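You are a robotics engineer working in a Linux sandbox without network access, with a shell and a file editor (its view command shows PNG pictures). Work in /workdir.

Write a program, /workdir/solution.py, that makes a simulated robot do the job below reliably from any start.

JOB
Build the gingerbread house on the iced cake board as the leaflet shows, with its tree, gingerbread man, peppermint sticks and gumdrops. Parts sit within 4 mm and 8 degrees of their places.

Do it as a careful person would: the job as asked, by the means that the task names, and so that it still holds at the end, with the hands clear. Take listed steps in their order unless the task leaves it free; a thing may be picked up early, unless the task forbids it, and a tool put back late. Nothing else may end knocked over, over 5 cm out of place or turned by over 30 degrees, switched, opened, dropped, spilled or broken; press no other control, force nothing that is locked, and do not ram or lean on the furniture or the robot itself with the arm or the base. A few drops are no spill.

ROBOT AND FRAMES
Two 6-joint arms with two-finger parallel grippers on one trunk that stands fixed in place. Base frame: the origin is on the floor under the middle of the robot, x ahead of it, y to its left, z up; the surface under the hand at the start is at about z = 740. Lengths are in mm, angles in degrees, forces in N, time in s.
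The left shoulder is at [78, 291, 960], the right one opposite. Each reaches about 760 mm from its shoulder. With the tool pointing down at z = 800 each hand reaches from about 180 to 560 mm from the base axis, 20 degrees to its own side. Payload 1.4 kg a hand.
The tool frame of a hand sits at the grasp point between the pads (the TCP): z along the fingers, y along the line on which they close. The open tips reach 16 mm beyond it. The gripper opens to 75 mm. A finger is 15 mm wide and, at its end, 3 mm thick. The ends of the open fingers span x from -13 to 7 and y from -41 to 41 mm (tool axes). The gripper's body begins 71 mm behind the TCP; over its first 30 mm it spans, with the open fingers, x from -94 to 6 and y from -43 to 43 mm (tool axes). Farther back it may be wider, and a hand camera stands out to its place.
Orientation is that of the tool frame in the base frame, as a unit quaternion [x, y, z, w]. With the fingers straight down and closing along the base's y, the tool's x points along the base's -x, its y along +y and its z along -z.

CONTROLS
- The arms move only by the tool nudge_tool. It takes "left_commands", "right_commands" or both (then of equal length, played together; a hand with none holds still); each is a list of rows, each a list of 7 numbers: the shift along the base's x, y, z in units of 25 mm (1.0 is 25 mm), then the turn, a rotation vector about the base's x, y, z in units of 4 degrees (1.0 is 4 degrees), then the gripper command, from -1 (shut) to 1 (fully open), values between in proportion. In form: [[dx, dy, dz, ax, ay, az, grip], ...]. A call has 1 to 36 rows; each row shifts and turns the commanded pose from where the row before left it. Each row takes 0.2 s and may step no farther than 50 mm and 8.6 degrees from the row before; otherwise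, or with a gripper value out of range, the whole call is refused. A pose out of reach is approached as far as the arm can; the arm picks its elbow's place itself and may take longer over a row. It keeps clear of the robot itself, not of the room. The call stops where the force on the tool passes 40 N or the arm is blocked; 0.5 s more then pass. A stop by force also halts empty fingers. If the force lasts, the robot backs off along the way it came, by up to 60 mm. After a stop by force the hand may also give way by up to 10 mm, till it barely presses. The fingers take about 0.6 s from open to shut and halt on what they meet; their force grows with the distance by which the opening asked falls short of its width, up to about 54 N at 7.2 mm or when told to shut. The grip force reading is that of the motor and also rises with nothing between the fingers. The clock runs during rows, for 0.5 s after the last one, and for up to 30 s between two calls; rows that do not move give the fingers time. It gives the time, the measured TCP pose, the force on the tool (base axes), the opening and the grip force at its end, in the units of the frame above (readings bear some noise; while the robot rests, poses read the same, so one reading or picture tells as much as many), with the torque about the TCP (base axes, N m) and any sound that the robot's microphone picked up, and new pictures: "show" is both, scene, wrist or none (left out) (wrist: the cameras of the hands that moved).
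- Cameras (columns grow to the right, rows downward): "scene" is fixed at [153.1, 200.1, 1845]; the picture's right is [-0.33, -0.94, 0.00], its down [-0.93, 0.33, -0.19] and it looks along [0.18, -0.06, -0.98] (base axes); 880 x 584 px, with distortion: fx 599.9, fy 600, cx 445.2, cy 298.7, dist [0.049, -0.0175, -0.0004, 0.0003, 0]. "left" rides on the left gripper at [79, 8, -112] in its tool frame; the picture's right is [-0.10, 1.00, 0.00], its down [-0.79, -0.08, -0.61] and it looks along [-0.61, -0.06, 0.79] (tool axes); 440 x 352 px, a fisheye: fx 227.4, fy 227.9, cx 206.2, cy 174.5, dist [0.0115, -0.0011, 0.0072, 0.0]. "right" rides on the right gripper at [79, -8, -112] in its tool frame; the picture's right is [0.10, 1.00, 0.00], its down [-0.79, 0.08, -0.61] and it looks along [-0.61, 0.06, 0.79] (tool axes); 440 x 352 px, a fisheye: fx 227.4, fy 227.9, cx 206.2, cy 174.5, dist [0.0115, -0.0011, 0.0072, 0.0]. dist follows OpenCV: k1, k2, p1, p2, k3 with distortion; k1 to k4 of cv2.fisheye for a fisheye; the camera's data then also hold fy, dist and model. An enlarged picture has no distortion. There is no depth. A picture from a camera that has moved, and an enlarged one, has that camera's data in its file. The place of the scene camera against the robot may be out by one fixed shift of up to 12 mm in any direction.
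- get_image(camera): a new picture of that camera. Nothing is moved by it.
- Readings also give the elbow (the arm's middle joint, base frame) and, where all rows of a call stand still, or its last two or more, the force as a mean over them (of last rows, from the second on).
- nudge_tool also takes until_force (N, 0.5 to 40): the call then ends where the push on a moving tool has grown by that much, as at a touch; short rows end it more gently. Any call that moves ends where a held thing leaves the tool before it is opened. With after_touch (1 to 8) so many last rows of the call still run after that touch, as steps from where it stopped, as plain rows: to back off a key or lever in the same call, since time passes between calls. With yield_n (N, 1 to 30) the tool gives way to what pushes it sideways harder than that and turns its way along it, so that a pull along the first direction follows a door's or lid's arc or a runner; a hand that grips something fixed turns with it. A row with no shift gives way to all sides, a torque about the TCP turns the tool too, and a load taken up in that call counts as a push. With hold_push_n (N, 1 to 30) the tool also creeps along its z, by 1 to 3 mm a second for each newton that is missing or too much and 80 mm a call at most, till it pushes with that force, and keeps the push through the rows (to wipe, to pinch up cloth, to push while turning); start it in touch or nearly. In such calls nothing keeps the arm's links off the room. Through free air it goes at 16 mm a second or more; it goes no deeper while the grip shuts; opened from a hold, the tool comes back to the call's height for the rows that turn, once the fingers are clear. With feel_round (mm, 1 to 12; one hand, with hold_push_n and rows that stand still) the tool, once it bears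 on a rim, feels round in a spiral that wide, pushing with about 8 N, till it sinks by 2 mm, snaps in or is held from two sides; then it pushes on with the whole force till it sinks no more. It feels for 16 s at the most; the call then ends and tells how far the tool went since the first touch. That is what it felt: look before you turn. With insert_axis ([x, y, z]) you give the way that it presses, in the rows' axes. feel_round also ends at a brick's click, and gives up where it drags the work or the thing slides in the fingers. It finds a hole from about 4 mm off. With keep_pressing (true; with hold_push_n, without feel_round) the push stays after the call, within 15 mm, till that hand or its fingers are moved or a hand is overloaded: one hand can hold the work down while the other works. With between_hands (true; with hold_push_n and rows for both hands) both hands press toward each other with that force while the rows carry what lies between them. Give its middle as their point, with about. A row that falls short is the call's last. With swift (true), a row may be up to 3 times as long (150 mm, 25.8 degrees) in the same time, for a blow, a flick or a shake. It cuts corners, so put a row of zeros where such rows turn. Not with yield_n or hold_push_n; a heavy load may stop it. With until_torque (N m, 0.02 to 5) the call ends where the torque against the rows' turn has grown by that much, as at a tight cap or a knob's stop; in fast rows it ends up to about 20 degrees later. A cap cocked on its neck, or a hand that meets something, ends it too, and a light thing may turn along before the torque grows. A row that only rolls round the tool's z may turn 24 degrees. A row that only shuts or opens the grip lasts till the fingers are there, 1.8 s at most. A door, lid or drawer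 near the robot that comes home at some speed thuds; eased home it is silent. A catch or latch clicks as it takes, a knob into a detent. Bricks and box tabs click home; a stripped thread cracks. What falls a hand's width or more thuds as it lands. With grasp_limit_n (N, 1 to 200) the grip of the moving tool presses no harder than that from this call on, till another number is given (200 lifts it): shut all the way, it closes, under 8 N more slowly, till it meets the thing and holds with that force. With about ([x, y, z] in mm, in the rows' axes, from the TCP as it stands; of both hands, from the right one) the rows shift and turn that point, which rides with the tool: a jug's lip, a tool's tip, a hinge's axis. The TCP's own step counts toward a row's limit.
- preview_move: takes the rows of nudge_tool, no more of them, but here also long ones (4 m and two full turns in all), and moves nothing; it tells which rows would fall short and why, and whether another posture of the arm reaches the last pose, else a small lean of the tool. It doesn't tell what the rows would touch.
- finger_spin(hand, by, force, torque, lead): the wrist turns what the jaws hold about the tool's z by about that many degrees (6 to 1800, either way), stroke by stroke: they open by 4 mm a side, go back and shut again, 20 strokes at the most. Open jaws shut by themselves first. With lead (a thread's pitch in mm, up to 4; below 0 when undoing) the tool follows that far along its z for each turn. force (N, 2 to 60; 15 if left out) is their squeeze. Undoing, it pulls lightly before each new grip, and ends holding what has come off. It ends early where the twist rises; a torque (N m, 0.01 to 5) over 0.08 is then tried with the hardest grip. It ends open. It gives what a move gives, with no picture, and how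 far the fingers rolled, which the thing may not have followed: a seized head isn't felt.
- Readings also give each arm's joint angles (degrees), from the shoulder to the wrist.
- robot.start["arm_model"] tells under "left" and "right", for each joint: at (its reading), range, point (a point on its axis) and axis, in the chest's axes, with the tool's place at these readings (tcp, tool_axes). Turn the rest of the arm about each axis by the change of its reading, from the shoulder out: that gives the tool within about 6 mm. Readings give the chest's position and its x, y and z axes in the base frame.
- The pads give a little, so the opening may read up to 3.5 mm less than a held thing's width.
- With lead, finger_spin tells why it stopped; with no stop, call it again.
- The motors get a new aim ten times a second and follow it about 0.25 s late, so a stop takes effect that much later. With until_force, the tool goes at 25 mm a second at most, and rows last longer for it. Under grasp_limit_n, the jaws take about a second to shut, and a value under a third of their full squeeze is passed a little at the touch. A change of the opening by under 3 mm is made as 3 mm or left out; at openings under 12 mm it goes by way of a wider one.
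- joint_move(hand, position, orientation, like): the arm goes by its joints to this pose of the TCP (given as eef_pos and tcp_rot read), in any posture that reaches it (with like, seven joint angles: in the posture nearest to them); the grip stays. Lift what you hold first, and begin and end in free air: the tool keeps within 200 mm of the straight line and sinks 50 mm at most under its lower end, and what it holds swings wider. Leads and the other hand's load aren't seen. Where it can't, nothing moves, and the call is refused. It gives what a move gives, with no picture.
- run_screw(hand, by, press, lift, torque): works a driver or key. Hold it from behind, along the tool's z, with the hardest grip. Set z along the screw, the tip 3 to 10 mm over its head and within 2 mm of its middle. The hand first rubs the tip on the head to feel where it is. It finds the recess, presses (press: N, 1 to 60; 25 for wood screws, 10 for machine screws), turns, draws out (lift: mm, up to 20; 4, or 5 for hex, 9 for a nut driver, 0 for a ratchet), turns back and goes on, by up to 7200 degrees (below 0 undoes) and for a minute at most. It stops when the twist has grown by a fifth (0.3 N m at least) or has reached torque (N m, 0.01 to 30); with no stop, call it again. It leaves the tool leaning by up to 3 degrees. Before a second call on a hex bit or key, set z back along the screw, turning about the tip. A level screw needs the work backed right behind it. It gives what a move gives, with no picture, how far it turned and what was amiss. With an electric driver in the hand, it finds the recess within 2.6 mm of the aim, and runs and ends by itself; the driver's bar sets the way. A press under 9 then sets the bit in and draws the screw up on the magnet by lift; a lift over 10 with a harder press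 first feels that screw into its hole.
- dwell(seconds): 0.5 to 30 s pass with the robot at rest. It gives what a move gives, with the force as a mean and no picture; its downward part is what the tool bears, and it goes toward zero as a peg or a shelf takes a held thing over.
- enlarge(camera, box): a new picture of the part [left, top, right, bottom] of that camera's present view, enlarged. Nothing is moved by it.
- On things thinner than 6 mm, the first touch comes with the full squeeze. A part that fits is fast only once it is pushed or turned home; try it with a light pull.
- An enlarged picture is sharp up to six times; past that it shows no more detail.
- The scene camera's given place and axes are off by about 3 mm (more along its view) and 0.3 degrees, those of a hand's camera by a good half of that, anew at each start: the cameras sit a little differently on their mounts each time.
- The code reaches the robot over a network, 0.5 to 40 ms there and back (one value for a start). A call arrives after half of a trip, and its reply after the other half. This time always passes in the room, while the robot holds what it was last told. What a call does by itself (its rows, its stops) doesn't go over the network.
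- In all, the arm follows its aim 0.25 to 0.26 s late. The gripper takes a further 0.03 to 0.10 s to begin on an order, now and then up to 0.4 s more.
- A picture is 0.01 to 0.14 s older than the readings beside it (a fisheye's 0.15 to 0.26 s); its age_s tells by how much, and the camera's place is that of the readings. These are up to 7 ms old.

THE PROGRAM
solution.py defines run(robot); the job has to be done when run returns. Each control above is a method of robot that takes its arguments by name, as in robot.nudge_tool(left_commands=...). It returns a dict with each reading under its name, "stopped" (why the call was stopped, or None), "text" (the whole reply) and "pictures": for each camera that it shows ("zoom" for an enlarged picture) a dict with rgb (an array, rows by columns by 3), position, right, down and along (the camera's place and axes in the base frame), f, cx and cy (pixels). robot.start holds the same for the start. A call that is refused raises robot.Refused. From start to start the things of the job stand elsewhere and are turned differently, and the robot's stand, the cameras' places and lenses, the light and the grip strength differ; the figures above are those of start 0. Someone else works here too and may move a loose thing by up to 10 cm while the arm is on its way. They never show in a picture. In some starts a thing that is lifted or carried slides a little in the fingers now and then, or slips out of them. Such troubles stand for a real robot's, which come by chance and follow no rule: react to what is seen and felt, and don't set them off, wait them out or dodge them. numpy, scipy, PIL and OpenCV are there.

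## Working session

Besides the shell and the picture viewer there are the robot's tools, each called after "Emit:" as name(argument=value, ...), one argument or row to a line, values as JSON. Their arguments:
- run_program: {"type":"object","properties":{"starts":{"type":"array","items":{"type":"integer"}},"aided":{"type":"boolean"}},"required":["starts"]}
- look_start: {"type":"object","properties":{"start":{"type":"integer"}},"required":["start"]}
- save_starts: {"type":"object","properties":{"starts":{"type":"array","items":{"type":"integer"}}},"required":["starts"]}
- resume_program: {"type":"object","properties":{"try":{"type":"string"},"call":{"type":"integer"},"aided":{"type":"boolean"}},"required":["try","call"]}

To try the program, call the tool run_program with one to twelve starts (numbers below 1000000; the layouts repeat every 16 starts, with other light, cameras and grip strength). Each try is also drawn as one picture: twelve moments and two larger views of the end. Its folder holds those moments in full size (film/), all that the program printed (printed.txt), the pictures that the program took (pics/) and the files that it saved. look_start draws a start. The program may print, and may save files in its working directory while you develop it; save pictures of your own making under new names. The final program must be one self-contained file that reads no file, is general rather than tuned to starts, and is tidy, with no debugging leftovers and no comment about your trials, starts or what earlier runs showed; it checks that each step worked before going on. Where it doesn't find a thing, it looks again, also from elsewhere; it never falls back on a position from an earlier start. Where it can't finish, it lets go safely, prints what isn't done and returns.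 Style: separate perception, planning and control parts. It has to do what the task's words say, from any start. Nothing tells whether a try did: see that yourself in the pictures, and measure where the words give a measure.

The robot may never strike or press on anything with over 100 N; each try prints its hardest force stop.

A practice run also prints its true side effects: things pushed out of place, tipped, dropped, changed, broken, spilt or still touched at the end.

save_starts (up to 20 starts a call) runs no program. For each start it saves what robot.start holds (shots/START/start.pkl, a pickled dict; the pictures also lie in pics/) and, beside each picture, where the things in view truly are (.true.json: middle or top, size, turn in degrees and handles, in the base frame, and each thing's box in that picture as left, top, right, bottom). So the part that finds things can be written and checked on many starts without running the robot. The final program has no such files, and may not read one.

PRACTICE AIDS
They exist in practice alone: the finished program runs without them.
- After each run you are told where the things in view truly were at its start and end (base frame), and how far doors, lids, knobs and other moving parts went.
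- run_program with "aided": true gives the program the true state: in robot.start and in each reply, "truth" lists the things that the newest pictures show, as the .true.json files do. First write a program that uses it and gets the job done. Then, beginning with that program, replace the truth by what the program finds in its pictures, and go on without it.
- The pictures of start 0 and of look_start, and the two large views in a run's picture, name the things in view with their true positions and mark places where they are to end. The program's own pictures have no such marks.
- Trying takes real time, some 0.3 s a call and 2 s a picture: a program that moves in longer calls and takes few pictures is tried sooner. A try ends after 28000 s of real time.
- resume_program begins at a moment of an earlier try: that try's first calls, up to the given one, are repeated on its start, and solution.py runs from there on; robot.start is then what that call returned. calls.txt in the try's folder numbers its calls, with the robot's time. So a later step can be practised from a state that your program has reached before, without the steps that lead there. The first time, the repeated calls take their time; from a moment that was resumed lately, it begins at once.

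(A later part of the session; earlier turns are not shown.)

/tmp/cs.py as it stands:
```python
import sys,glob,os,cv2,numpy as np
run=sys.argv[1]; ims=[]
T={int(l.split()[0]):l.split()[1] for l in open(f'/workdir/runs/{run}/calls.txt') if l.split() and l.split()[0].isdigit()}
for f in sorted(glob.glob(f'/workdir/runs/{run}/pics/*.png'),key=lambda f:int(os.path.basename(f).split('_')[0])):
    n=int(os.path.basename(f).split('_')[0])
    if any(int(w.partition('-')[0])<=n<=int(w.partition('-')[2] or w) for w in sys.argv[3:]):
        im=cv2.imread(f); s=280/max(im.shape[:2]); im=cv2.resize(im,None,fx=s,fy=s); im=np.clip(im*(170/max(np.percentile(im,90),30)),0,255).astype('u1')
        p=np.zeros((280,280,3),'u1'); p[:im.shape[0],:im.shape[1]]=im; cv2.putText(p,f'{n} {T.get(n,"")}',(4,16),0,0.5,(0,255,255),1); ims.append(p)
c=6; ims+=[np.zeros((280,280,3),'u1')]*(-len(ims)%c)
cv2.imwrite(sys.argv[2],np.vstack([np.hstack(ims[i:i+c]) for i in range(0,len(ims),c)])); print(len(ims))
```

View /tmp/v.png

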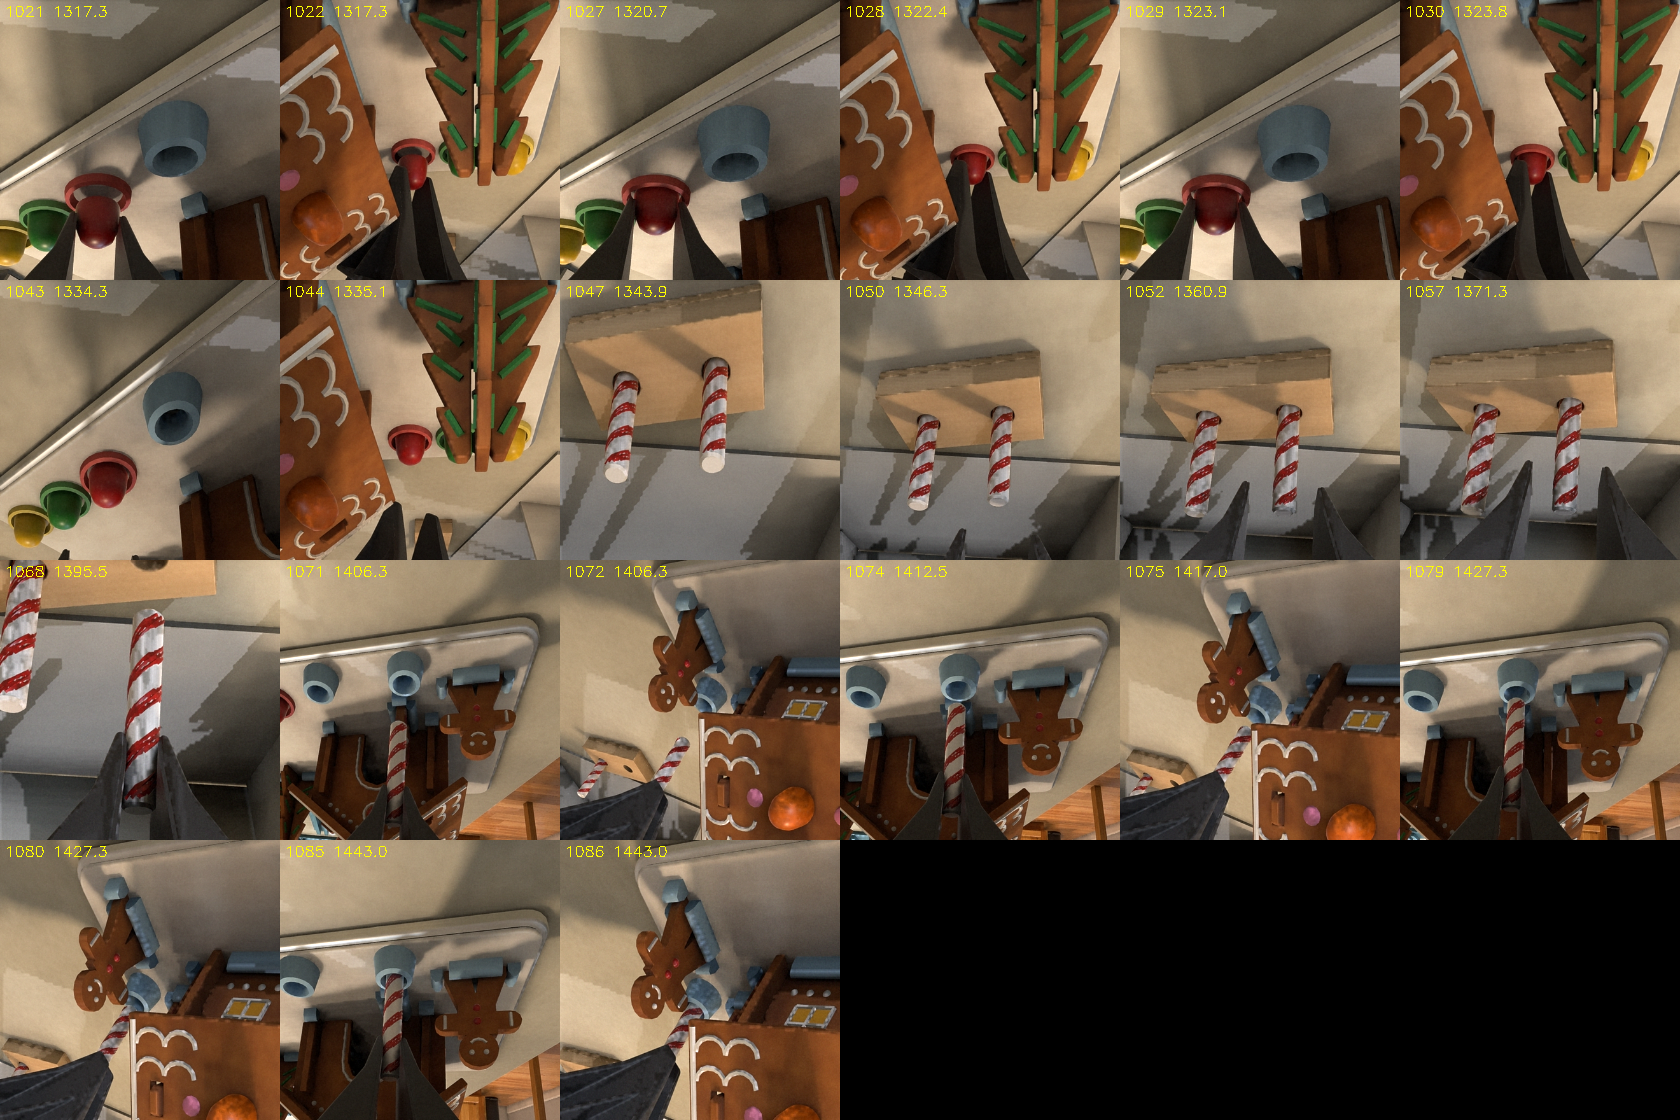

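```bash
cd /workdir/dev; ls ../runs/058_start131/pics/*.png | xargs -n1 basename | sort -n | tail -32 | tr '\n' ' '; ./py /tmp/cs.py 058_start131 /tmp/v.png 1085-1400; cd ..; sed -n 2260,2750p solution.py
```

```text
1068_zoom.png 1071_zoom.png 1072_zoom.png 1074_zoom.png 1075_zoom.png 1079_zoom.png 1080_zoom.png 1085_zoom.png 1086_zoom.png 1100_zoom.png 1101_zoom.png 1108_zoom.png 1109_zoom.png 1114_zoom.png 1116_zoom.png 1118_zoom.png 1120_zoom.png 1122_zoom.png 1124_zoom.png 1126_zoom.png 1128_zoom.png 1130_zoom.png 1132_zoom.png 1134_zoom.png 1136_zoom.png 1139_zoom.png 1141_zoom.png 1143_zoom.png 1144_zoom.png 1146_zoom.png 1148_zoom.png 1150_zoom.png 30
def measure_pinch(part, views, watched, others, free):
    start, scores = [b.local for b in free], []
    for share in PINCHES:
        pinch(part, share)
        scores.append(Fit(views, watched, others, free, (16, *NARROW)).closeness(part))
        for body, local in zip(free, start):
            body.local = local
    weights = np.maximum(np.array(scores) - 0.75 * max(scores), 0) + 1e-9
    pinch(part, np.average(PINCHES, weights=weights))


def look_at_site(scene, site, arms, part, spread, bases=(), pinched=False):
    """Corrects, from one or both hands' cameras, where they, a part and those it is to rest on are against a site."""
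    around = apply(part.world, part.corners())
    under = np.c_[around[:, :2], np.full(8, BOARD_TOP)]
    views = [arm.close_up(np.vstack([around, under + (45, 45, 0), under - (45, 45, 0)])) for arm in arms]
    built = [b for b in scene.family(site) if b is not part]
    free = {part: spread, **{arm.tool: HAND_SPREAD for arm in arms}, **{base: (0.5, 0.5, 0.1, 0.3, 0.1, 0.3) for base in bases}}
    if built:
        free[site] = resting(site, 1.0, 0.3) if site is scene.board else resting(site, 3.0, 2.0)
    if pinched:
        measure_pinch(part, views, [part, *built], scene.near(part.position), free)
    fit = best_fit(views, [part, *built], scene.near(part.position), free, 0.35 if part.name in ROUND else 0.6)
    if built and fit.support(built)[1] < LEAST_SITE_SHARE:
        for body, local in zip(fit.free, fit.start):
            body.local = local
        raise Lost(site)
    for arm in arms:
        arm.adopt_tool_pose()
    return fit


class Setting:
    """Brings a held part over its place, with the other hand watching, and lowers it into its seat."""

    def __init__(self, scene, transfer):
        self.scene, self.transfer, self.arm, self.part = scene, transfer, transfer.arm, transfer.part
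        self.eyes, self.entry, self.drop = [self.arm], transfer.step.entry, transfer.step.drop
        self.site = transfer.step.site or scene.board
        self.bases = [b for b in scene.family(scene.board) if b.name in transfer.step.bases and b.name in COOKIES]
        self.trial = np.zeros(2)

    @property
    def place(self):
        return self.site.world @ self.transfer.place

    def astray(self, base):
        """How far the top of a part that this one fits into is off its own place, in this part's axes."""
        top = 0.8 * base.corners()[-1] * Z
        return (apply(base.local, top) - apply(self.scene.places[base], top)) * (1, 1, 0) @ self.transfer.place[:3, :3]

    def track(self, height):
        """The pose that the part is to have at a height over its seat; on the last stretch it leads its bases back."""
        aside = np.mean([self.astray(base) for base in self.bases] or [np.zeros(3)], axis=0)
        return self.place @ shift(*(np.clip(height / 25, 0, 1) * aside)) @ shift(*self.trial, height)

    def tool_at(self, height):
        return self.track(height) @ inverse(self.part.local)

    @property
    def up(self):
        return unit((self.track(self.entry + 1) - self.track(self.entry))[:3, 3])

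    def marks(self):
        """The points of the part that are caught, if it is."""
        return np.zeros((1, 3)) if self.part.name in ROUND else self.part.corners()[::2]

    def heights(self):
        return apply(inverse(self.track(0)) @ self.part.world, self.marks())[:, 2]

    def off_track(self):
        """By how much the worst of the marks is off its way down, along the part's x and y."""
        T = inverse(self.track(self.heights().mean())) @ self.part.world
        return np.abs(apply(T, self.marks()) - self.marks())[:, :2].max(axis=0)

    def tilt(self):
        return np.degrees(np.linalg.norm(pose_twist(inverse(self.place) @ self.part.world)[3:5]))

    def look(self, mm, degrees, pinched=False):
        """Finds how the part is in the hand and over the site; gives the share of it that shows."""
        if not holds(self.arm, self.transfer):
            raise Fallen(self.part)
        spread = spread_in_hand(self.arm, mm, degrees)
        fit = look_at_site(self.scene, self.site, self.eyes, self.part, spread, self.bases, pinched)
        return fit.support([self.part])[1]

    def watching_postures(self, own_postures):
        """Where the other hand sees the part well, and is clear of this arm in each of its postures."""
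        points, normals, _ = surface(self.part.mesh, 12.0)
        T, watcher = self.part.world, self.scene.other(self.arm)
        return watching_postures(self.scene, watcher, apply(T, points), normals @ T[:3, :3].T, other_postures=own_postures)

    def approach(self):
        scene, arm, watcher = self.scene, self.arm, self.scene.other(self.arm)
        travel(scene, arm, standoff(scene, arm, self.tool_at(0), self.up, self.entry + np.array([30, 22, 14])), -self.up)
        with scene.supposing(self.part, None, self.track(self.entry)):
            postures = self.watching_postures([arm.posture, arm.linkage.nearest(self.tool_at(0), arm.posture)])
        self.eyes, in_hand, stands = [arm], self.part.local, []
        for _ in range(3):
            if travel_to_any(scene, watcher, away_from(watcher, postures, stands)):
                self.eyes, stands = [arm, watcher], [*stands, watcher.camera.position]
            self.part.local = in_hand
            if self.look(4, 4, self.part.name == "roof") > SHOWS_IN_HAND or self.part.name in ROUND:
                return


    def hover(self):
        """Comes to rest over the seat, closely enough for the rest to be made up on the way down."""
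        height = hover_height(self.scene, self.arm, self.tool_at(0), self.up, self.entry + 11)
        for tries in range(6):
            self.arm.close_in(self.tool_at(height), -self.up)
            self.look(1, 1)
            miss = pose_twist(inverse(self.track(self.heights().mean())) @ self.part.world)
            askew = miss[3:5] if self.part.name in ROUND else miss[3:]
            if np.linalg.norm(miss[:2]) < 2.2 + 0.3 * tries and np.degrees(np.abs(askew).max()) < 0.8 + 0.3 * tries:
                return
        raise Trouble(f"the {self.part.name} does not come to rest over its place")

    def descend(self, height, stall=STALL):
        """Lowers the part to a height over its seat, and looks; tells whether the hand got there."""
        now, arrived = self.heights().mean(), True
        if now > height + 1:
            arrived = self.arm.creep(self.tool_at(now), self.tool_at(height), self.part.local[:3, 3], stall)
            self.look(1, 1.5)
        return arrived

    def rise(self, height):
        """Lifts the part straight off what holds it up."""
        for _ in range(3):
            start, by = self.arm.tool.world, max(height - self.heights().min(), 4)
            self.arm.creep(start, shift(*(by * self.up)) @ start, self.part.local[:3, 3], 2 * STALL)
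            self.look(2, 5)
            if self.heights().min() > height - 3:
                return

    def slide(self, by, point, stall):
        """Moves the hand by a little, in the place's axes."""
        start = self.arm.tool.world
        self.arm.creep(start, shift(*(self.place[:3, :3] @ by)) @ start, point, stall)

    def lined_up(self, axis, tries):
        miss, within = self.off_track() - 0.15 * tries, LINED_UP.get(self.part.name, USUALLY_LINED_UP)
        return miss[axis] < within and miss[1 - axis] < 2.2

    def sink(self, catch):
        """Lowers the part, pressing lightly; tells whether all its lower corners have come past the catch."""
        for depth in (catch - 5, catch - 7):
            arrived = self.descend(max(depth, 1.5 - self.drop), SOFT_STALL)
            heights = self.heights()
            if heights.max() < max(catch - 3.5, self.drop):
                return True
            if np.ptp(heights) > 3.5 or (not arrived and heights.max() < catch + 2):
                break
        return False

    def on_rim(self, tries):
        in_ring = self.part.name in GUMDROPS and not self.transfer.step.site
        return in_ring and self.heights().max() > 3 and np.linalg.norm(self.off_track()) > ON_RIM + 0.1 * tries

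    def get_past(self, catch, axis):
        """Lines the part up just over a catch and takes it past; if it is caught, tries a little to either side."""
        jams = 0
        for tries in range(12):
            self.trial[axis] = SHIFTS[jams % len(SHIFTS)]
            if catch == self.entry:
                self.hover()
            else:
                self.descend(catch + 12)
            self.descend(catch + 4.5)
            if self.lined_up(axis, tries):
                if self.sink(catch) and not self.on_rim(tries):
                    return
                jams += 1
            self.rise(catch + (5 if catch == self.entry else 16))
            if catch != self.entry and self.tilt() > MOST_TILT:
                self.rise(self.entry + 5)
                self.get_past(*self.transfer.step.catches[0])
        raise Trouble(f"the {self.part.name} does not go into its place")

    def centre(self, point):
        """Takes a point of the tool back over the place's middle line, if it has strayed."""
        for _ in range(2):
            aside = apply(inverse(self.place) @ self.arm.tool.world, point)[1]
            if abs(aside) < 1.3:
                return
            self.slide(-aside * Y, point, SOFT_STALL)
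            self.look(1, 3)

    def push_home(self):
        """A cookie that is held by its edges turns between the fingers; it leans as much as they are off its middle line."""
        for stall in (SOFT_STALL, STALL):
            self.descend(1.5 - self.drop, stall)
            if self.heights().max() < self.drop:
                break
        if self.heights().max() > self.drop + 2.5:
            raise Trouble(f"the {self.part.name} does not go all the way down")
        if self.part.name in EDGE_GRIPS and self.transfer.grasp.width != COOKIE:
            self.centre(PAD_DEPTH * Z)

    def steady(self):
        """Keeps the loosened fingers evenly round a cookie that stands by itself, and sets it upright if it leans on one."""
        arm, part, pads = self.arm, self.part, PAD_DEPTH * Z
        for _ in range(3):
            look_at_site(self.scene, self.site, self.eyes, part, (0.7, 0.7, 0.3, 4, 0.5, 1))
            _, aside, height = apply(inverse(self.place) @ arm.tool.world, pads)
            lean = pose_twist(inverse(self.transfer.place) @ part.local)[3]
            leans = abs(lean) > np.radians(2.5)
            if abs(aside) < 2.5 and not leans:
                return
            self.slide((np.clip(aside + lean * height, -2.5, 2.5) * leans - aside) * Y, pads, STALL)

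    def release(self):
        """Lets go in two steps, so that a part that rocks is still kept from falling."""
        scene, arm, part, step, width = self.scene, self.arm, self.part, self.transfer.step, self.transfer.grasp.width
        arm.relax(KEPT_LEAD.get(part.name, 0.0))
        arm.grip(width + PLACE_MARGIN - 3.3, 2)
        let_go(scene, arm, self.site)
        if width == COOKIE and not step.bases and not step.site:
            with suppress(Lost):
                self.steady()
        arm.grip(width + PLACE_MARGIN, 2)
        part.local = blend(part.local, self.transfer.place, 1 if step.site else 0.5)
        draw_out(arm, self.place[:3, 2], 24, 45, (0, 0, 10))

    def look_at_rest(self):
        """Finds the part that has been let go, in its place or leaning on the icing; gives the share of it that shows."""
        part, place, found = self.part, self.transfer.place, []
        guesses = [part.local] + [place @ shift(z=2) @ turn(X, lean) for lean in TOPPLED if part.name in COOKIES]
        for part.local in guesses:
            with suppress(Lost):
                fit = look_at_site(self.scene, self.site, self.eyes, part, (2, 2, 1, 3, 3, 3))
                found.append((fit.support([part])[1], part.local))
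                if found[-1][0] > SHOWS_WELL:
                    break
        share, part.local = max(found, key=lambda result: result[0], default=(0, guesses[0]))
        return share

    def is_home(self):
        """Whether the part is in its place; the more often it has been set, the less an error of sight is let to count."""
        part = self.part
        miss = pose_twist(inverse(self.transfer.place @ part.middle) @ part.local @ part.middle)
        miss[2], miss[5] = max(miss[2], miss[2] / 3), miss[5] * (part.name not in ROUND)
        lenience = 1 + 0.2 * sum(failed[0] is part for failed in self.scene.failed)
        lenience *= 0.75 if part.name == "chimney" else 1
        if part.name in GUMDROPS and miss[2] > PERCHED / 2 and np.linalg.norm(miss[:2]) > PERCHED * lenience:
            return False
        return np.linalg.norm(miss[:3]) < OFF_MM * lenience and np.degrees(np.linalg.norm(miss[3:])) < OFF_DEGREES * lenience

    def check(self):
        """Looks, from other sides too if need be, whether the part has stayed in its place."""
        scene, part, watcher, sightings = self.scene, self.part, self.scene.other(self.arm), []
        stands, expected = [watcher.camera.position], part.local
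        for _ in range(4):
            share = self.look_at_rest()
            if share > (ROUND_SHOWS if part.name in ROUND else SHOWS):
                sightings.append((share, part.local))
                if self.is_home():
                    scene.places[part] = self.transfer.place
                    return
            _, part.local = max(sightings, key=lambda sighting: sighting[0], default=(0, expected))
            if len(sightings) == 2:
                break
            if travel_to_any(scene, watcher, away_from(watcher, self.watching_postures([self.arm.posture]), stands)):
                self.eyes, stands = [self.arm, watcher], [*stands, watcher.camera.position]
        raise Trouble(f"the {part.name} is off its place") if sightings else Fallen(part)

    def carry_out(self):
        self.approach()
        try:
            for catch, axis in self.transfer.step.catches:
                self.get_past(catch, axis)
            self.push_home()
        except Trouble:
            if holds(self.arm, self.transfer):
                depth = self.entry - self.heights().min()
                draw_out(self.arm, self.up, max(depth + 4, 5), max(depth + 20, 5), self.part.local[:3, 3])
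            raise
        self.release()
        if not self.transfer.step.site:
            self.check()
        make_way(self.scene, self.scene.other(self.arm))


class RoofSetting(Setting):
    """The gables seldom stand just right for both slots, so a roof comes down aslant and takes one tab after the other."""

    def __init__(self, scene, transfer):
        super().__init__(scene, transfer)
        self.bases.sort(key=lambda gable: (inverse(transfer.place) @ gable.local)[1, 3])
        self.jams, self.low = [0, 0], 0
        self.choose_slant()

    def choose_slant(self):
        """The end that goes first is the one that suits the arm; or else that whose gable is farther off its place."""
        costs = []
        for self.low in (0, 1):
            costs.append(strain(self.arm, self.tool_at(0)) - 0.5 * abs(self.astray(self.bases[self.low])[1]))
        self.low = int(np.argmin(costs))

    def marks(self):
        return apply(self.part.squash, ROOF_SLOTS)

    def track(self, height):
        tabs = [self.astray(gable) + SHIFTS[jams % len(SHIFTS)] * Y for gable, jams in zip(self.bases, self.jams)]
        gates = ROOF_SLOTS - self.marks() + tabs
        side = 2 * self.low - 1
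        aside = gates.mean(axis=0) * (0.5, 1, 0) + (height - TAB_HEIGHT) / SLANT_DROP * side * (gates[1] - gates[0]) / 2 * Y
        return self.place @ shift(*aside[:2], height) @ turn(X, -side * SLANT)

    def heights(self):
        return apply(inverse(self.place) @ self.part.world, self.marks())[:, 2]

    def look(self, mm, degrees, pinched=False):
        """A roof that meets something may twist any way round its knob."""
        share = super().look(mm, degrees, pinched)
        if share < 0.6:
            fit = look_at_site(self.scene, self.site, self.eyes, self.part, (2, 2, 2, 10, 10, 10), self.bases)
            share = fit.support([self.part])[1]
        return share

    def sink(self, catch):
        if self.descend(TAB_HEIGHT - 1, SOFT_STALL) or self.heights().min() < TAB_HEIGHT - 1:
            self.descend(0, SOFT_STALL)
            if self.heights().max() < TAB_HEIGHT - 3.2:
                return True
            self.jams[np.argmax(self.heights())] += 1
        else:
            self.jams[self.low] += 1
        return False

    def get_past(self, catch, axis):
        for tries in range(12):
            self.choose_slant()
            self.hover()
            self.descend(catch + 4.5)
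            if self.lined_up(axis, tries) and self.sink(catch):
                return
            self.rise(TAB_HEIGHT + 5)
            if gap_between(self.part.local, inverse(self.transfer.grasp.local))[1] > MOST_TWIST:
                break
        raise Trouble("a roof does not go over the gables' tabs")

    def push_home(self):
        """Presses the roof down; if it has drawn the gables aside on its way, it takes them back."""
        self.slide(-(self.heights().mean() + 2) * Z, self.part.local[:3, 3], SOFT_STALL)
        self.look(1, 1.5)
        self.centre(self.part.local[:3, 3])


def set_down(scene, transfer):
    on_gables = transfer.part.name == "roof" and transfer.step.bases
    (RoofSetting if on_gables else Setting)(scene, transfer).carry_out()


def draw_board(scene, transfer, goal):
    """Draws the board over the table by a pair of its beads of icing; the fingers may slip off them on the way."""
    arm, board = transfer.arm, scene.board
    pressed = shift(z=-3) @ arm.tool.world
    drawn = goal @ inverse(board.world) @ pressed
    with suppress(Stopped):
        for T in (pressed, shift(*(DRAG_LAG * unit((drawn - pressed)[:3, 3]) - 2 * Z)) @ drawn):
            arm.follow((arm.line(T), FINE_PACE), **STEADILY)
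    board.local = blend(board.local, goal, 0.75)
    arm.relax()
    arm.grip(transfer.grasp.width + transfer.margin)
    draw_out(arm, Z, 14, 60)
    look_at_loose(scene, arm, board, 12, 8, 0.5)


# ======================================================================================
# The job: step by step, with other tries where a step fails
# ======================================================================================


def back_off(arm):
    """Lifts a hand straight up, as far as it readily goes."""
    postures = np.array(arm.line(shift(z=60) @ arm.tool.world))
    reached = np.cumprod(within_limits(arm, postures, 0.2)) > 0
    if reached.any():
        arm.follow((postures[reached], CAREFUL_PACE))


def free_hand(scene, transfer):
    """After a failed try: a held part is put back or down, and the hand is opened and lifted. Tells whether it lost one."""
    arm = transfer.arm
    for way in ways_back(scene, transfer) if holds(arm, transfer) else ():
        with suppress(Trouble):
            set_down(scene, way)
            return False
        if not holds(arm, transfer):
            break
    if holds(arm, transfer):
        with suppress(Trouble):
            travel_to_any(scene, arm, low_over_table(scene, transfer))
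    slipped = bool(arm.held)
    if slipped:
        let_go(scene, arm, scene.ground)
    opening = max(transfer.grasp.width + transfer.margin, arm.gap)
    for move in (arm.relax, lambda: arm.grip(opening), lambda: back_off(arm)):
        with suppress(Trouble):
            move()
    return slipped


def find_fallen(scene, part, seats=()):
    """A part that slips out just over a seat drops into it; else it is sought on the table and the board."""
    scene.fallen.add(part)
    for seat in filter(None, seats):
        site = seat.step.site or scene.board
        if site is not scene.ground and gap_between(part.world, site.world @ seat.place)[0] < seat.step.entry + 5:
            part.parent, part.local = site, seat.place
            return
    part.parent, part.local = None, shift(*part.position[:2], TABLE_Z - 200)
    if part.name in COOKIES:
        raise Trouble(f"the {part.name} has fallen flat")
    search(scene, part)


def attempt(scene, transfer, action):
    """Tells whether the action worked; if not, it leaves things ready for another try."""
    try:
        action()
        return True
    except Trouble as trouble:
        print(f"Setback with the {transfer.part.name}: {trouble}")
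        at_fault = not isinstance(trouble, (Lost, Moved))
        if free_hand(scene, transfer):
            at_fault = False
            find_fallen(scene, transfer.part, (transfer.back, transfer))
        elif isinstance(trouble, Fallen):
            find_fallen(scene, transfer.part)
        elif isinstance(trouble, Lost):
            before = trouble.thing.local
            search(scene, trouble.thing)
            at_fault = gap_between(before, trouble.thing.local)[0] < 20
        if at_fault:
            scene.failed.add((transfer.part, transfer.arm, transfer.grasp))
        scene.note_far_edge()
        return False


def bring_board_near(scene, groups):
    """Draws the board to where the job is easier, in several goes if need be."""
    goal = None
    for _ in range(4):
        transfer = plan_board_shift(scene, groups) if goal is None else plan_rest_of_shift(scene, goal)
        if not transfer:
            return
        if attempt(scene, transfer, lambda: take_hold(scene, transfer, 0.5)):
            goal = scene.board.world @ transfer.place if goal is None else goal
            attempt(scene, transfer, lambda: draw_board(scene, transfer, goal))


def build(scene, steps):
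    """Does one of the steps, and gives it."""
    for least in (0.5, 0.5, 0.5, 0.45, 0.4, 0.35, 0.3):
        plan = plan_group(scene, steps)
        if not plan:
            raise Trouble(f"the {steps[0].name} is out of reach")
        transfer = plan[0]
        if attempt(scene, transfer, lambda: (pick(scene, transfer, least), set_down(scene, transfer))) and transfer.step in steps:
            print(f"The {transfer.arm.hand} hand has set the {transfer.part.name}.")
            return transfer.step
    raise Trouble(f"the {steps[0].name} does not stay in its place")


def build_all(scene, groups):
    """Takes the steps that are done out of their groups; a step is left out if one that it builds on is."""
    missing = set()
    for steps in groups:
        try:
            while steps and missing.isdisjoint(steps[0].bases):
                steps.remove(build(scene, steps))
        except Trouble as trouble:
            print("Giving up a step:", trouble)
        missing.update(step.name for step in steps)


def run(robot):
    scene, groups = Scene([Arm(robot, hand) for hand in ("left", "right")]), leaflet()
    try:
        survey(scene)
        bring_board_near(scene, groups)
        build_all(scene, groups)
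    except Trouble as trouble:
        print("Stopping:", trouble)
    for arm in scene.arms:
        with suppress(Trouble):
            travel(scene, arm, PARKED)
    undone = [step.name for steps in groups for step in steps]
    print("Not done: " + ", ".join(undone) if undone else "The house is built.")
```

View /tmp/v.png

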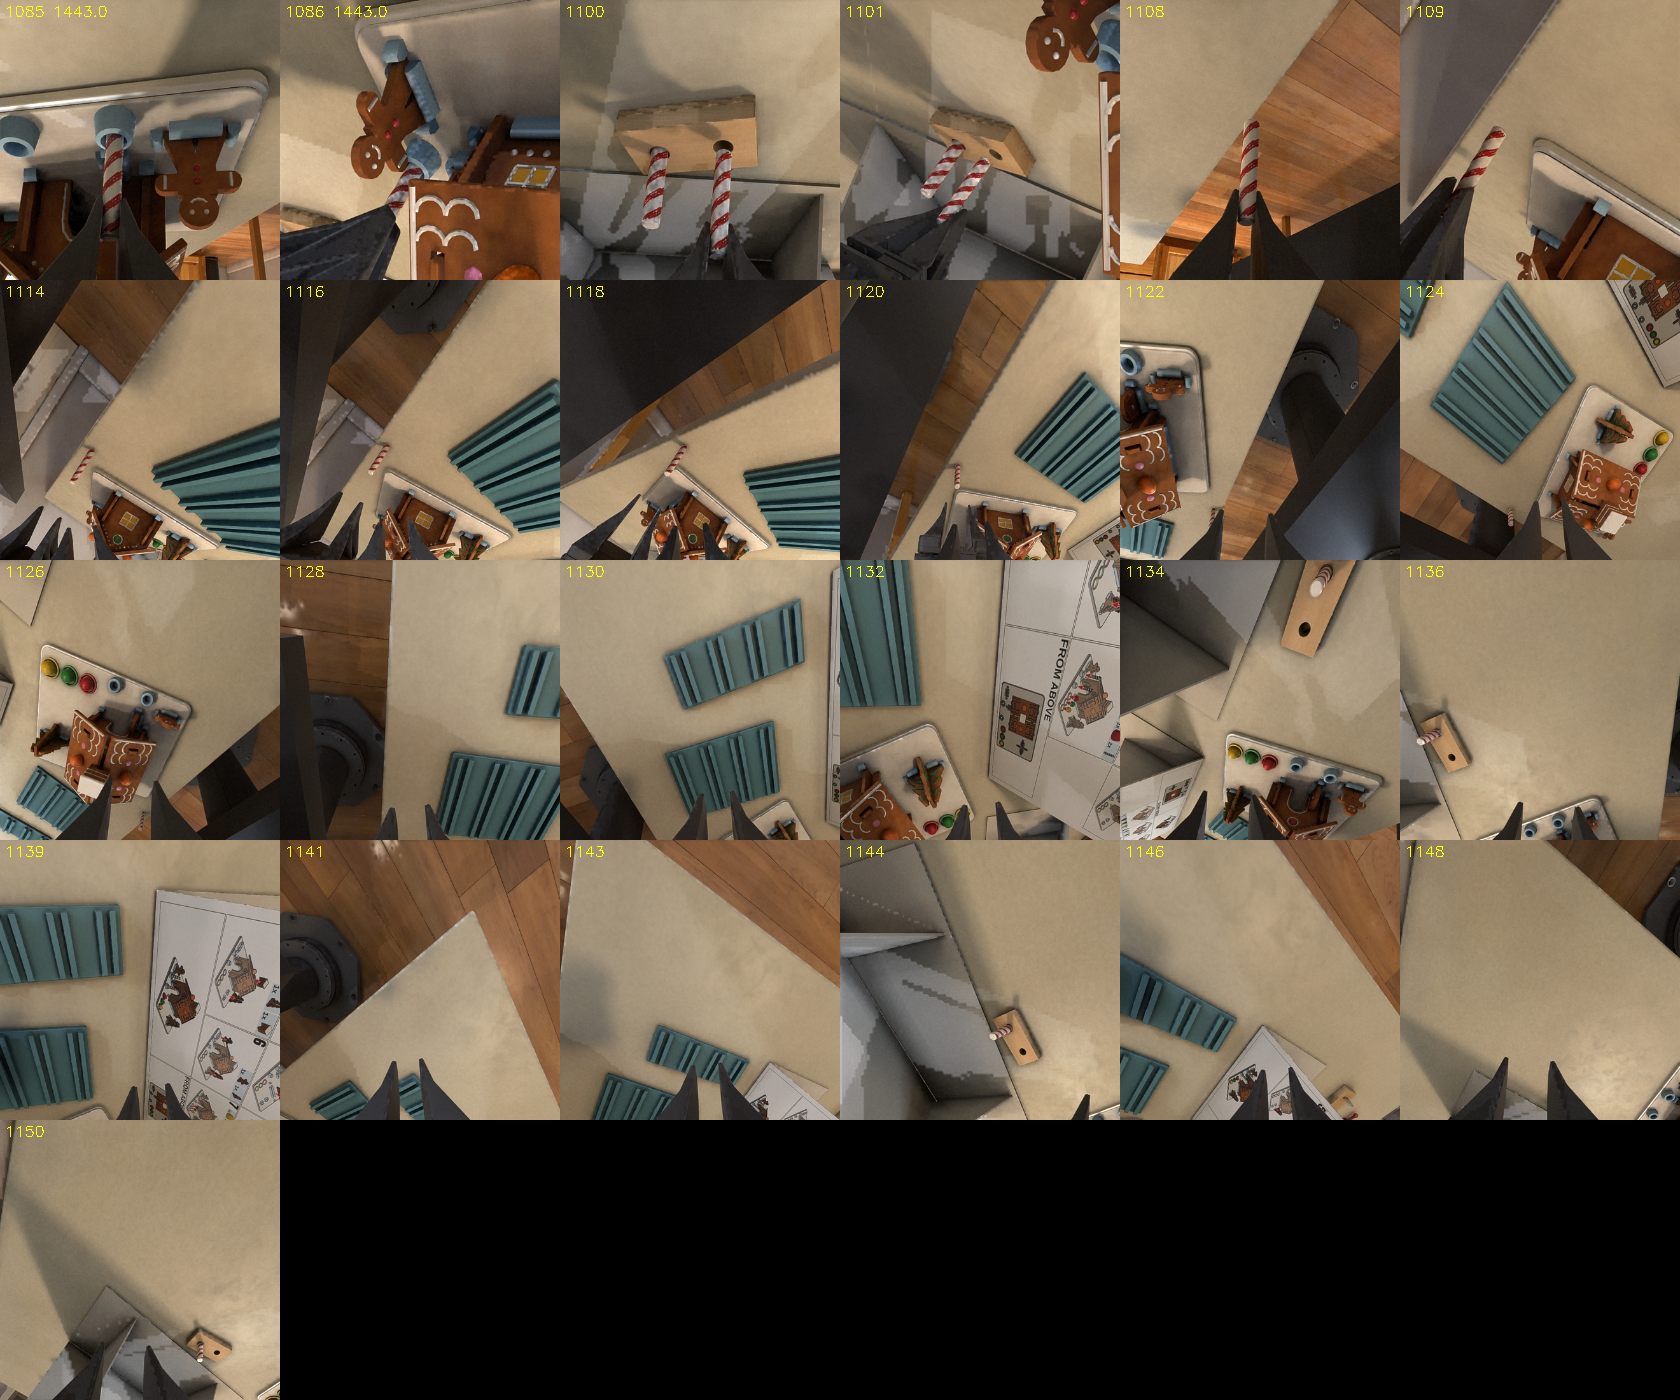

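```bash
cd /workdir; n=$(grep -n "^class Arm" solution.py | cut -d: -f1); sed -n "$((n-25)),$((n+250))p" solution.py; cat runs/058_start123/printed.txt | tail -6
```

```text
# In a yielding move the arm keeps its elbow steady, and so follows a line more closely.
STEADILY = {"yield_n": 30}


class Trouble(Exception):
    """A step did not go as planned."""


class Stopped(Trouble):
    """The robot stopped a move: the hand has met something, or has lost what it held."""


class FellShort(Trouble):
    """The robot ended a move at a pose that it cannot or will not reach."""


def pose_in(reading, hand):
    return pose(Rotation.from_quat(reading[hand + "_tcp_rot"]).as_matrix(), reading[hand + "_eef_pos"])


def camera_pose(picture):
    axes = np.array([picture["right"], picture["down"], picture["along"]]).T
    return pose(Rotation.from_matrix(axes).as_matrix(), picture["position"])


class Arm:
    """One arm. Its true posture is the one read + bias; the one read is the one aimed at + sag - friction."""

    def __init__(self, robot, hand):
        self.robot, self.hand, self.linkage = robot, hand, Linkage(robot.start, hand)
        picture = robot.start["pictures"][hand]
        self.aim = pose_in(robot.start, hand)
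        self.tool = Body(hand + " hand", self.aim, PALM)
        self.camera = Body(hand + " camera", inverse(self.aim) @ camera_pose(picture), parent=self.tool)
        self.fingers = [Body("finger", np.eye(4), FINGERS[side], self.tool) for side in (1, -1)]
        self.links = [Body("link", np.eye(4), block((-36, -36, -30), (36, 36, length + 20), UNSURE))
                      for length in self.linkage.lengths[:2]]
        self.parts = [self.tool, *self.fingers, *self.links]
        self.lens = View(picture, self.camera)
        self.offsets, self.bias, self.sag, self.sides = np.zeros((4, 6))
        self.opening, self.held = WIDEST, None
        self._note(robot.start)
        self.wanted = self.read

    def _note(self, reading):
        joints = np.radians(np.array(reading[self.hand + "_joint angles"])[Linkage.JOINTS])
        self.read = self.linkage.nearest(pose_in(reading, self.hand), joints)
        self.gap, self.squeeze = reading[self.hand + "_finger_gap"], reading[self.hand + "_finger_force"]
        for side, finger in zip((1, -1), self.fingers):
            finger.local = shift(y=side * self.gap / 2)
        self.set_bias(self.bias)

    def set_bias(self, bias):
        self.bias = bias
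        joints, self.tool.local = self.linkage.frames(self.posture)
        for link, first, last in zip(self.links, joints, joints[1:]):
            along = unit(last - first)
            across = unit(np.cross(Z, along))
            link.local = pose(np.c_[across, np.cross(along, across), along], first)

    def adopt_tool_pose(self):
        """Takes the tool's pose, as pictures have corrected it, for the true one."""
        self.set_bias(self.linkage.nearest(self.tool.local, self.posture) - self.read)

    @property
    def posture(self):
        return self.read + self.bias

    @property
    def aimed(self):
        return self.linkage.nearest(self.aim, self.read)

    @property
    def limits(self):
        limits = self.linkage.limits + self.offsets[:, None]
        limits[0, 1] = MOST_SWING
        limits[2, 0] = self.linkage.crook + LEAST_BEND + max(self.offsets[2], 0)
        return limits

    def _timed(self, postures, pace):
        """Tool poses, one for each row, along the postures: about pace mm apart, closer at both ends."""
        fine = np.vstack([np.linspace(a, b, 16, endpoint=False) for a, b in zip(postures, postures[1:])] + [postures[-1:]])
        T = self.linkage.tool(fine)
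        turns = Rotation.from_matrix(T[1:, :3, :3] @ T[:-1, :3, :3].transpose(0, 2, 1)).magnitude()
        steps = np.maximum(np.linalg.norm(np.diff(T[:, :3, 3], axis=0), axis=1), 270 * turns)
        way = np.r_[0, np.cumsum(steps + 1e-9)]
        count = int(np.ceil(way[-1] / pace + min(way[-1] / pace, 2.0)))
        speed = np.minimum(np.minimum(np.arange(count) + 1, count - np.arange(count)), 3)
        marks = np.cumsum(speed) / speed.sum() * way[-1]
        return list(self.linkage.tool(np.stack([np.interp(marks, way, joint) for joint in fine.T], axis=1)))

    def _send(self, poses, **options):
        for first in range(0, len(poses), MOST_ROWS):
            line = [self.aim, *poses[first:first + MOST_ROWS]]
            rows = [[*((b[:3, 3] - a[:3, 3]) / ROW_MM).tolist(),
                     *(np.degrees(rot_log(b @ inverse(a))) / ROW_DEGREES).tolist(), 2 * self.opening / WIDEST - 1]
                    for a, b in zip(line, line[1:])]
            try:
                reply = self.robot.nudge_tool(**{self.hand + "_commands": rows}, **options)
            except self.robot.Refused as refusal:
                self.wanted = self.read
                raise FellShort(str(refusal)) from refusal
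            self._note(reply)
            self.aim = line[-1]
            if reply["stopped"] or "out of reach" in reply["text"]:
                self.aim, self.wanted = self.linkage.tool(self.read), self.read
                raise Stopped(reply["stopped"]) if reply["stopped"] else FellShort(f"the {self.hand} arm does not reach")

    def _aims(self, postures):
        """The aims for true postures: each joint is led by its friction, in the way that it turns next.

        Where the arm would be too straight, it is bent so that the hand only falls short, and does not swing down.
        """
        aims = []
        for posture in np.array(postures) - self.bias:
            self.sides = np.clip(self.sides + (posture - self.wanted) / SLACK, -1, 1)
            aims += [q - self.sag + FRICTION * self.sides for q in (self.wanted, posture)]
            self.wanted = posture
        low, high = self.linkage.limits.T + np.radians([[0.4], [-0.4]])
        too_straight = np.maximum(self.linkage.crook + 0.75 * LEAST_BEND - np.array(aims)[:, 2], 0)
        upper, fore = self.linkage.lengths[:2] / self.linkage.lengths[:2].sum()
        return np.clip(aims + np.outer(too_straight, (0, -fore, 1, -upper, 0, 0)), low, high)

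    def follow(self, *legs, **options):
        """Each leg is (true postures, pace); the arm pauses at the end of each."""
        poses, last = [], self.aimed
        for postures, pace in legs:
            aims = np.vstack([last, self._aims(postures)])
            poses += self._timed(aims, pace)
            poses, last = poses + poses[-1:], aims[-1]
        self._send(poses, **options)

    def line(self, last):
        """True postures along the straight line to a tool pose."""
        postures = [self.wanted + self.bias]
        first = self.linkage.tool(postures[0])
        for share in np.linspace(0, 1, int(gap_between(first, last)[0] / 10) + 2)[1:]:
            postures.append(self.linkage.nearest(blend(first, last, share), postures[-1]))
        return postures[1:]

    def _onward(self, track, point, step, sides, gain):
        """Turns of the joints, none against its side, that move a point of the tool by a step and towards its track."""
        T, slopes = self.linkage.slopes(self.posture)
        miss = pose_twist(inverse(T @ shift(*point)) @ track @ shift(*point))
        miss[:3] *= max(1 - CLOSE_ENOUGH / (np.linalg.norm(miss[:3]) + 1e-9), 0)
        slopes[:3] += np.cross(slopes[3:].T, point).T
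        weights = np.repeat((1, 45), 3)[:, None]
        forward = np.r_[step @ T[:3, :3], 0, 0, 0]
        plain = np.linalg.lstsq(weights * slopes, forward, rcond=None)[0]
        wish = weights[:, 0] * (forward + gain * miss * np.repeat((1, 0.5), 3))
        return sides * nnls(np.vstack([weights * slopes, 10 * np.eye(6)]) * sides, np.r_[wish, 10 * plain])[0]

    def creep(self, first, last, point=(0, 0, 0), stall=STALL):
        """Goes along the line between two true tool poses in short steps, keeping a point of the tool on its track.

        No joint turns back on the way, so that friction and play stay taken up. Tells whether the point arrived; it has
        not if it fell behind by stall.
        """
        start, way = apply(first, point), apply(last, point) - apply(first, point)
        heading, length = unit(way), np.linalg.norm(way)

        def progress(read):
            return (apply(self.linkage.tool(read + self.bias), point) - start) @ heading

        if progress(self.wanted) < progress(self.read):
            self.wanted = self.read
        rates = self.posture - self.linkage.nearest(shift(*-heading) @ self.tool.world, self.posture)
        sides = np.where(np.where(np.abs(rates) > BRISK, rates, self.sides) < 0, -1, 1)
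        while (done := progress(self.read)) < length - ARRIVED:
            behind, step = progress(self.wanted) - done, np.clip(length - done, 1.5, CREEP_STEP)
            if behind > stall:
                return False
            turns = self._onward(blend(first, last, done / length), point, step * heading, sides, CREEP_GAIN * (behind < 2))
            aims = np.array([self.aimed, self._aims([self.wanted + self.bias + turns])[-1]])
            self._send(self._timed(aims, 1.5 * CAREFUL_PACE), **STEADILY)
            if progress(self.read) - done > 0.7 * step:
                self._take_stock()
        return True

    def _take_stock(self):
        """Notes how far the joints hang off their aims, now that nothing holds the tool up."""
        self.sag, self.wanted = self.read - self.aimed + FRICTION * self.sides, self.read

    def run_up(self, posture, heading=-Z):
        """The posture from which to come to rest at this one, ready to move on along the heading."""
        T = self.linkage.tool(posture)
        rates = (self.linkage.nearest(shift(*(32 * heading)) @ T, posture) - posture) / 4
        sides = np.where(np.abs(rates) > np.radians(0.05), np.sign(rates), USUAL_SIDES)
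        return posture - rates - RUN_UP * sides

    def settle(self, posture, heading=-Z, route=(), **options):
        """Comes to rest at a true posture in free air, by way of the route and a run-up."""
        legs = [([*route, self.run_up(posture, heading)], TRAVEL_PACE), ([posture], 2 * FINE_PACE)]
        self.follow(*legs, **options)
        self._take_stock()
        excess = np.max(np.abs(self.sag) / MOST_SAG)
        if excess > 1:
            self.aim, self.sag = self.linkage.tool(self.read + FRICTION * self.sides), np.zeros(6)
        if excess > 2:
            raise FellShort(f"the {self.hand} arm is held up")

    def close_in(self, T, heading):
        """Comes to rest at a true tool pose nearby."""
        self.settle(self.linkage.nearest(T, self.posture), heading, **STEADILY)

    def relax(self, lead=0.0):
        """Takes the aim back to where the tool is held up, so that it no longer presses; it keeps that share of its lead."""
        self.wanted, self.sides = self.read, lead * self.sides
        aims = np.array([self.aimed, self.read - self.sag + FRICTION * self.sides])
        self._send(self._timed(aims, CAREFUL_PACE), **STEADILY)

    def grip(self, opening, rows=3, **options):
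        self.opening = float(opening)
        self._send([self.aim] * rows, **options)

    def picture(self, box=None):
        if box is None:
            return View(self.robot.get_image(camera=self.hand)["pictures"][self.hand], self.camera)
        return View(self.robot.enlarge(camera=self.hand, box=[int(v) for v in box])["pictures"]["zoom"], self.camera)

    def close_up(self, points, margin=14, least=84):
        """An enlarged picture of the part of the view that holds these points of the world."""
        pixels = self.lens.pixels(apply(inverse(self.camera.world), points))
        pixels = pixels[np.isfinite(pixels[:, 0])]
        if not len(pixels):
            return self.picture()
        low, high = (np.clip(p, (50, 0), (370, 205)) for p in (pixels.min(axis=0) - margin, pixels.max(axis=0) + margin))
        half = np.clip((high - low) / 2, least / 2, 115)
        middle = np.clip((low + high) / 2, half, self.lens.size - half)
        return self.picture([*(middle - half), *(middle + half)])


# ======================================================================================
# Perception: the arms' joint offsets, and where the things of the job stand
# ======================================================================================

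BOARD_TOP = TABLE_Z + BOARD_THICKNESS
MOUNT_LOW, MOUNT_HIGH = np.array([-80, -440, 794]), np.array([163, 440, 861])
PACKED = {"wide rack": zip(("wall", "wall", "doorway gable", "window gable"), (shift(0, y, RACK_FLOOR) for y in RACK_SLOTS)),
          "narrow rack": zip(("door", "man", "lower tree half", "upper tree half"),
                             (shift(0, y, RACK_FLOOR) for y in RACK_SLOTS)),
          "stick holder": [("stick", shift(x, 0, 4)) for x in (-20, 20)]}
PACKED = {name: list(parts) for name, parts in PACKED.items()}
# What stands on the table, with the turn (degrees) after which it looks the same, and the step to seek it by.
STANDING = {"board": (360, 4), "wide rack": (360, 6), "narrow rack": (360, 6), "roof": (180, 6), "chimney": (180, 15),
            "stick holder": (180, 10), "red gumdrop": (1, 1), "green gumdrop": (1, 1), "yellow gumdrop": (1, 1)}
STANDING_DOUBTS = {"wide rack": (0, 180), "narrow rack": (0, 180)}
# Shares of a thing's outline: with which no better fit need be sought, with which it is sure to be the thing, and so on.
FULL_SHARE, SURE_SHARE, LEAST_SHARE, FAINT_SHARE = 0.9, 0.75, 0.62, 0.25
LEAST_LIKENESS, LEANING_ROUNDS = 0.2, 16


def resting(thing, mm, degrees):
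    """The spread, in its own axes, of a thing that may shift over the table and turn on it."""
    up = np.abs(thing.world[2, :3]) > 0.7
    return np.r_[np.where(up, 0.01, mm), np.where(up, degrees, 0.002)]


class Calibration:
    """Fits each arm's joint offsets, and the board's place, to where the hand cameras saw the board."""

    MIDDLE, NOISE = shift(-20, 0, 110), np.r_[0.7, 0.7, 0.7, np.radians([0.25, 0.25, 0.25])]

    def __init__(self, arms, board):
        self.arms, self.board, self.sightings = arms, board, []

    def add(self, arm):
        self.sightings.append((self.arms.index(arm), arm.read, inverse(self.board.world) @ arm.camera.world))

    def _misses(self, v):
        board = shift(v[12], v[13], BOARD_TOP) @ turn(Z, v[14])
        found = [v[:12] / 4]
        for i, read, seen in self.sightings:
            arm = self.arms[i]
            reckoned = arm.linkage.tool(read + np.radians(v[6 * i:6 * i + 6])) @ self.MIDDLE
            found.append(pose_twist(inverse(reckoned) @ board @ seen @ inverse(arm.camera.local) @ self.MIDDLE) / self.NOISE)
The right hand has set the green gumdrop.
The left hand has set the red gumdrop.
The right hand has set the stick.
Setback with the stick: stopped in row 1 (right hand): the held thing left the tool; the commanded pose is now the measured one
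The right hand has set the stick.
The house is built.
```

```bash
cd /workdir/dev; fs=$(ls ../runs/058_start123/pics/*.png | xargs -n1 basename | sort -n | tail -60 | cut -d_ -f1); a=$(echo "$fs" | head -1); ./py /tmp/cs.py 058_start123 /tmp/v.png $a-3000; ./py -c "
import cv2; im=cv2.imread('/tmp/v.png'); cv2.imwrite('/tmp/v.png',cv2.resize(im,None,fx=0.7,fy=0.7,interpolation=cv2.INTER_AREA))"; tail -220 ../runs/058_start123/calls.txt | awk '{printf "%s:%s:%s ",$1,$2,substr($4,1,1)} END{print ""}'; ls . | tr '\n' ' '; grep -l "left the tool" ../runs/05[0-8]*/printed.txt
```

```text
60
1141:1538.5:e 1142:1539.4:n 1143:1540.1:n 1144:1540.8:n 1145:1541.6:n 1146:1541.6:e 1147:1542.9:n 1148:1543.9:n 1149:1544.9:n 1150:1546.5:n 1151:1547.3:n 1152:1548.0:n 1153:1548.8:n 1154:1549.5:n 1155:1550.2:n 1156:1551.0:n 1157:1552.7:n 1158:1552.8:e 1159:1558.3:n 1160:1564.5:n 1161:1564.5:e 1162:1564.6:e 1163:1568.4:n 1164:1568.5:e 1165:1568.5:e 1166:1572.0:n 1167:1572.1:e 1168:1572.1:e 1169:1573.9:n 1170:1574.7:n 1171:1575.4:n 1172:1576.2:n 1173:1576.9:n 1174:1577.6:n 1175:1578.4:n 1176:1579.1:n 1177:1579.9:n 1178:1580.6:n 1179:1581.3:n 1180:1582.1:n 1181:1582.8:n 1182:1583.6:n 1183:1584.3:n 1184:1585.0:n 1185:1585.8:n 1186:1585.8:e 1187:1585.8:e 1188:1587.3:n 1189:1588.1:n 1190:1588.8:n 1191:1588.8:e 1192:1588.9:e 1193:1590.5:n 1194:1591.2:n 1195:1592.0:n 1196:1592.7:n 1197:1593.5:n 1198:1593.5:e 1199:1593.5:e 1200:1595.2:n 1201:1596.3:n 1202:1597.3:n 1203:1598.0:n 1204:1598.8:n 1205:1599.5:n 1206:1600.2:n 1207:1601.0:n 1208:1601.7:n 1209:1602.5:n 1210:1603.2:n 1211:1605.2:n 1212:1605.2:e 1213:1605.2:e 1214:1611.8:n 1215:1618.3:n 1216:1618.4:e 1217:1621.2:n 1218:1621.3:e 1219:1623.9:n 1220:1623.9:e 1221:1624.8:n 1222:1625.5:n 1223:1626.3:n 1224:1627.0:n 1225:1627.0:e 1226:1628.3:n 1227:1629.4:n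 1228:1631.1:n 1229:1632.7:n 1230:1633.9:n 1231:1634.8:n 1232:1636.0:n 1233:1637.1:n 1234:1637.8:n 1235:1638.6:n 1236:1639.3:n 1237:1640.0:n 1238:1641.8:n 1239:1641.8:e 1240:1649.8:n 1241:1656.7:n 1242:1656.8:e 1243:1656.8:e 1244:1660.6:n 1245:1660.7:e 1246:1660.7:e 1247:1662.5:n 1248:1663.2:n 1249:1664.0:n 1250:1664.0:e 1251:1664.0:e 1252:1665.8:n 1253:1666.6:n 1254:1667.3:n 1255:1667.3:e 1256:1667.4:e 1257:1669.1:n 1258:1669.9:n 1259:1670.6:n 1260:1671.5:n 1261:1672.2:n 1262:1673.0:n 1263:1673.7:n 1264:1674.5:n 1265:1675.2:n 1266:1676.9:n 1267:1688.0:n 1268:1694.1:n 1269:1694.1:e 1270:1694.2:e 1271:1697.0:n 1272:1697.0:e 1273:1697.1:e 1274:1698.0:n 1275:1698.8:n 1276:1699.5:n 1277:1699.5:e 1278:1699.6:e 1279:1700.5:n 1280:1701.3:n 1281:1702.0:n 1282:1702.8:n 1283:1702.8:e 1284:1702.8:e 1285:1703.7:n 1286:1704.6:n 1287:1704.6:e 1288:1704.7:e 1289:1705.5:n 1290:1706.7:n 1291:1707.6:n 1292:1708.4:n 1293:1709.1:n 1294:1709.8:n 1295:1710.6:n 1296:1711.3:n 1297:1712.1:n 1298:1712.8:n 1299:1714.5:n 1300:1721.4:n 1301:1729.0:n 1302:1729.0:e 1303:1731.8:n 1304:1731.8:e 1305:1734.3:n 1306:1734.3:e 1307:1735.2:n 1308:1735.9:n 1309:1736.7:n 1310:1737.4:n 1311:1737.5:e 1312:1738.7:n 1313:1739.8:n 1314:1741.3:n 1315:1742.5:n 1316:1743.3:n 1317:1744.3:n 1318:1745.0:n 1319:1745.7:n 1320:1747.5:n 1321:1747.5:e 1322:1757.5:n 1323:1764.0:n 1324:1764.0:e 1325:1764.0:e 1326:1767.9:n 1327:1767.9:e 1328:1768.0:e 1329:1769.6:n 1330:1770.3:n 1331:1771.1:n 1332:1771.1:e 1333:1771.1:e 1334:1773.1:n 1335:1773.9:n 1336:1774.6:n 1337:1774.6:e 1338:1774.7:e 1339:1776.4:n 1340:1777.1:n 1341:1777.9:n 1342:1778.6:n 1343:1778.6:e 1344:1778.7:e 1345:1780.4:n 1346:1781.5:n 1347:1782.5:n 1348:1783.4:n 1349:1784.1:n 1350:1784.9:n 1351:1785.6:n 1352:1786.4:n 1353:1787.1:n 1354:1787.8:n 1355:1789.6:n 1356:1789.6:e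 1357:1789.7:e 1358:1795.8:n 1359:1798.2:n 1360:1805.5:n 
NOTES.md bak base0.py boardP.pkl board_fit.py build.py calib.pkl calib2.pkl calib_fit.py dbg.py ed.py ev.py fake.py fingerP.pkl finger_fit.py fric.py fz.py grab.py grab2.py grips.py jl.py lg.sh lint.py looks.py partsP.pkl parts_param.py plan2.py plan3.py plan4.py plan5.py plan_test.py py raw.py recorder.py replay.py rerun.py seeks.py shape.py sheet.py src state.py survey_test.py t.py tools.py tr.py truth.py x_sticks.py z13.pkl z5.pkl z6.pkl ../runs/051_start72/printed.txt
../runs/051_start76/printed.txt
../runs/051_start78/printed.txt
../runs/053_start100/printed.txt
../runs/053_start107/printed.txt
../runs/057_start112/printed.txt
../runs/058_start122/printed.txt
../runs/058_start123/printed.txt
../runs/058_start131/printed.txt
```

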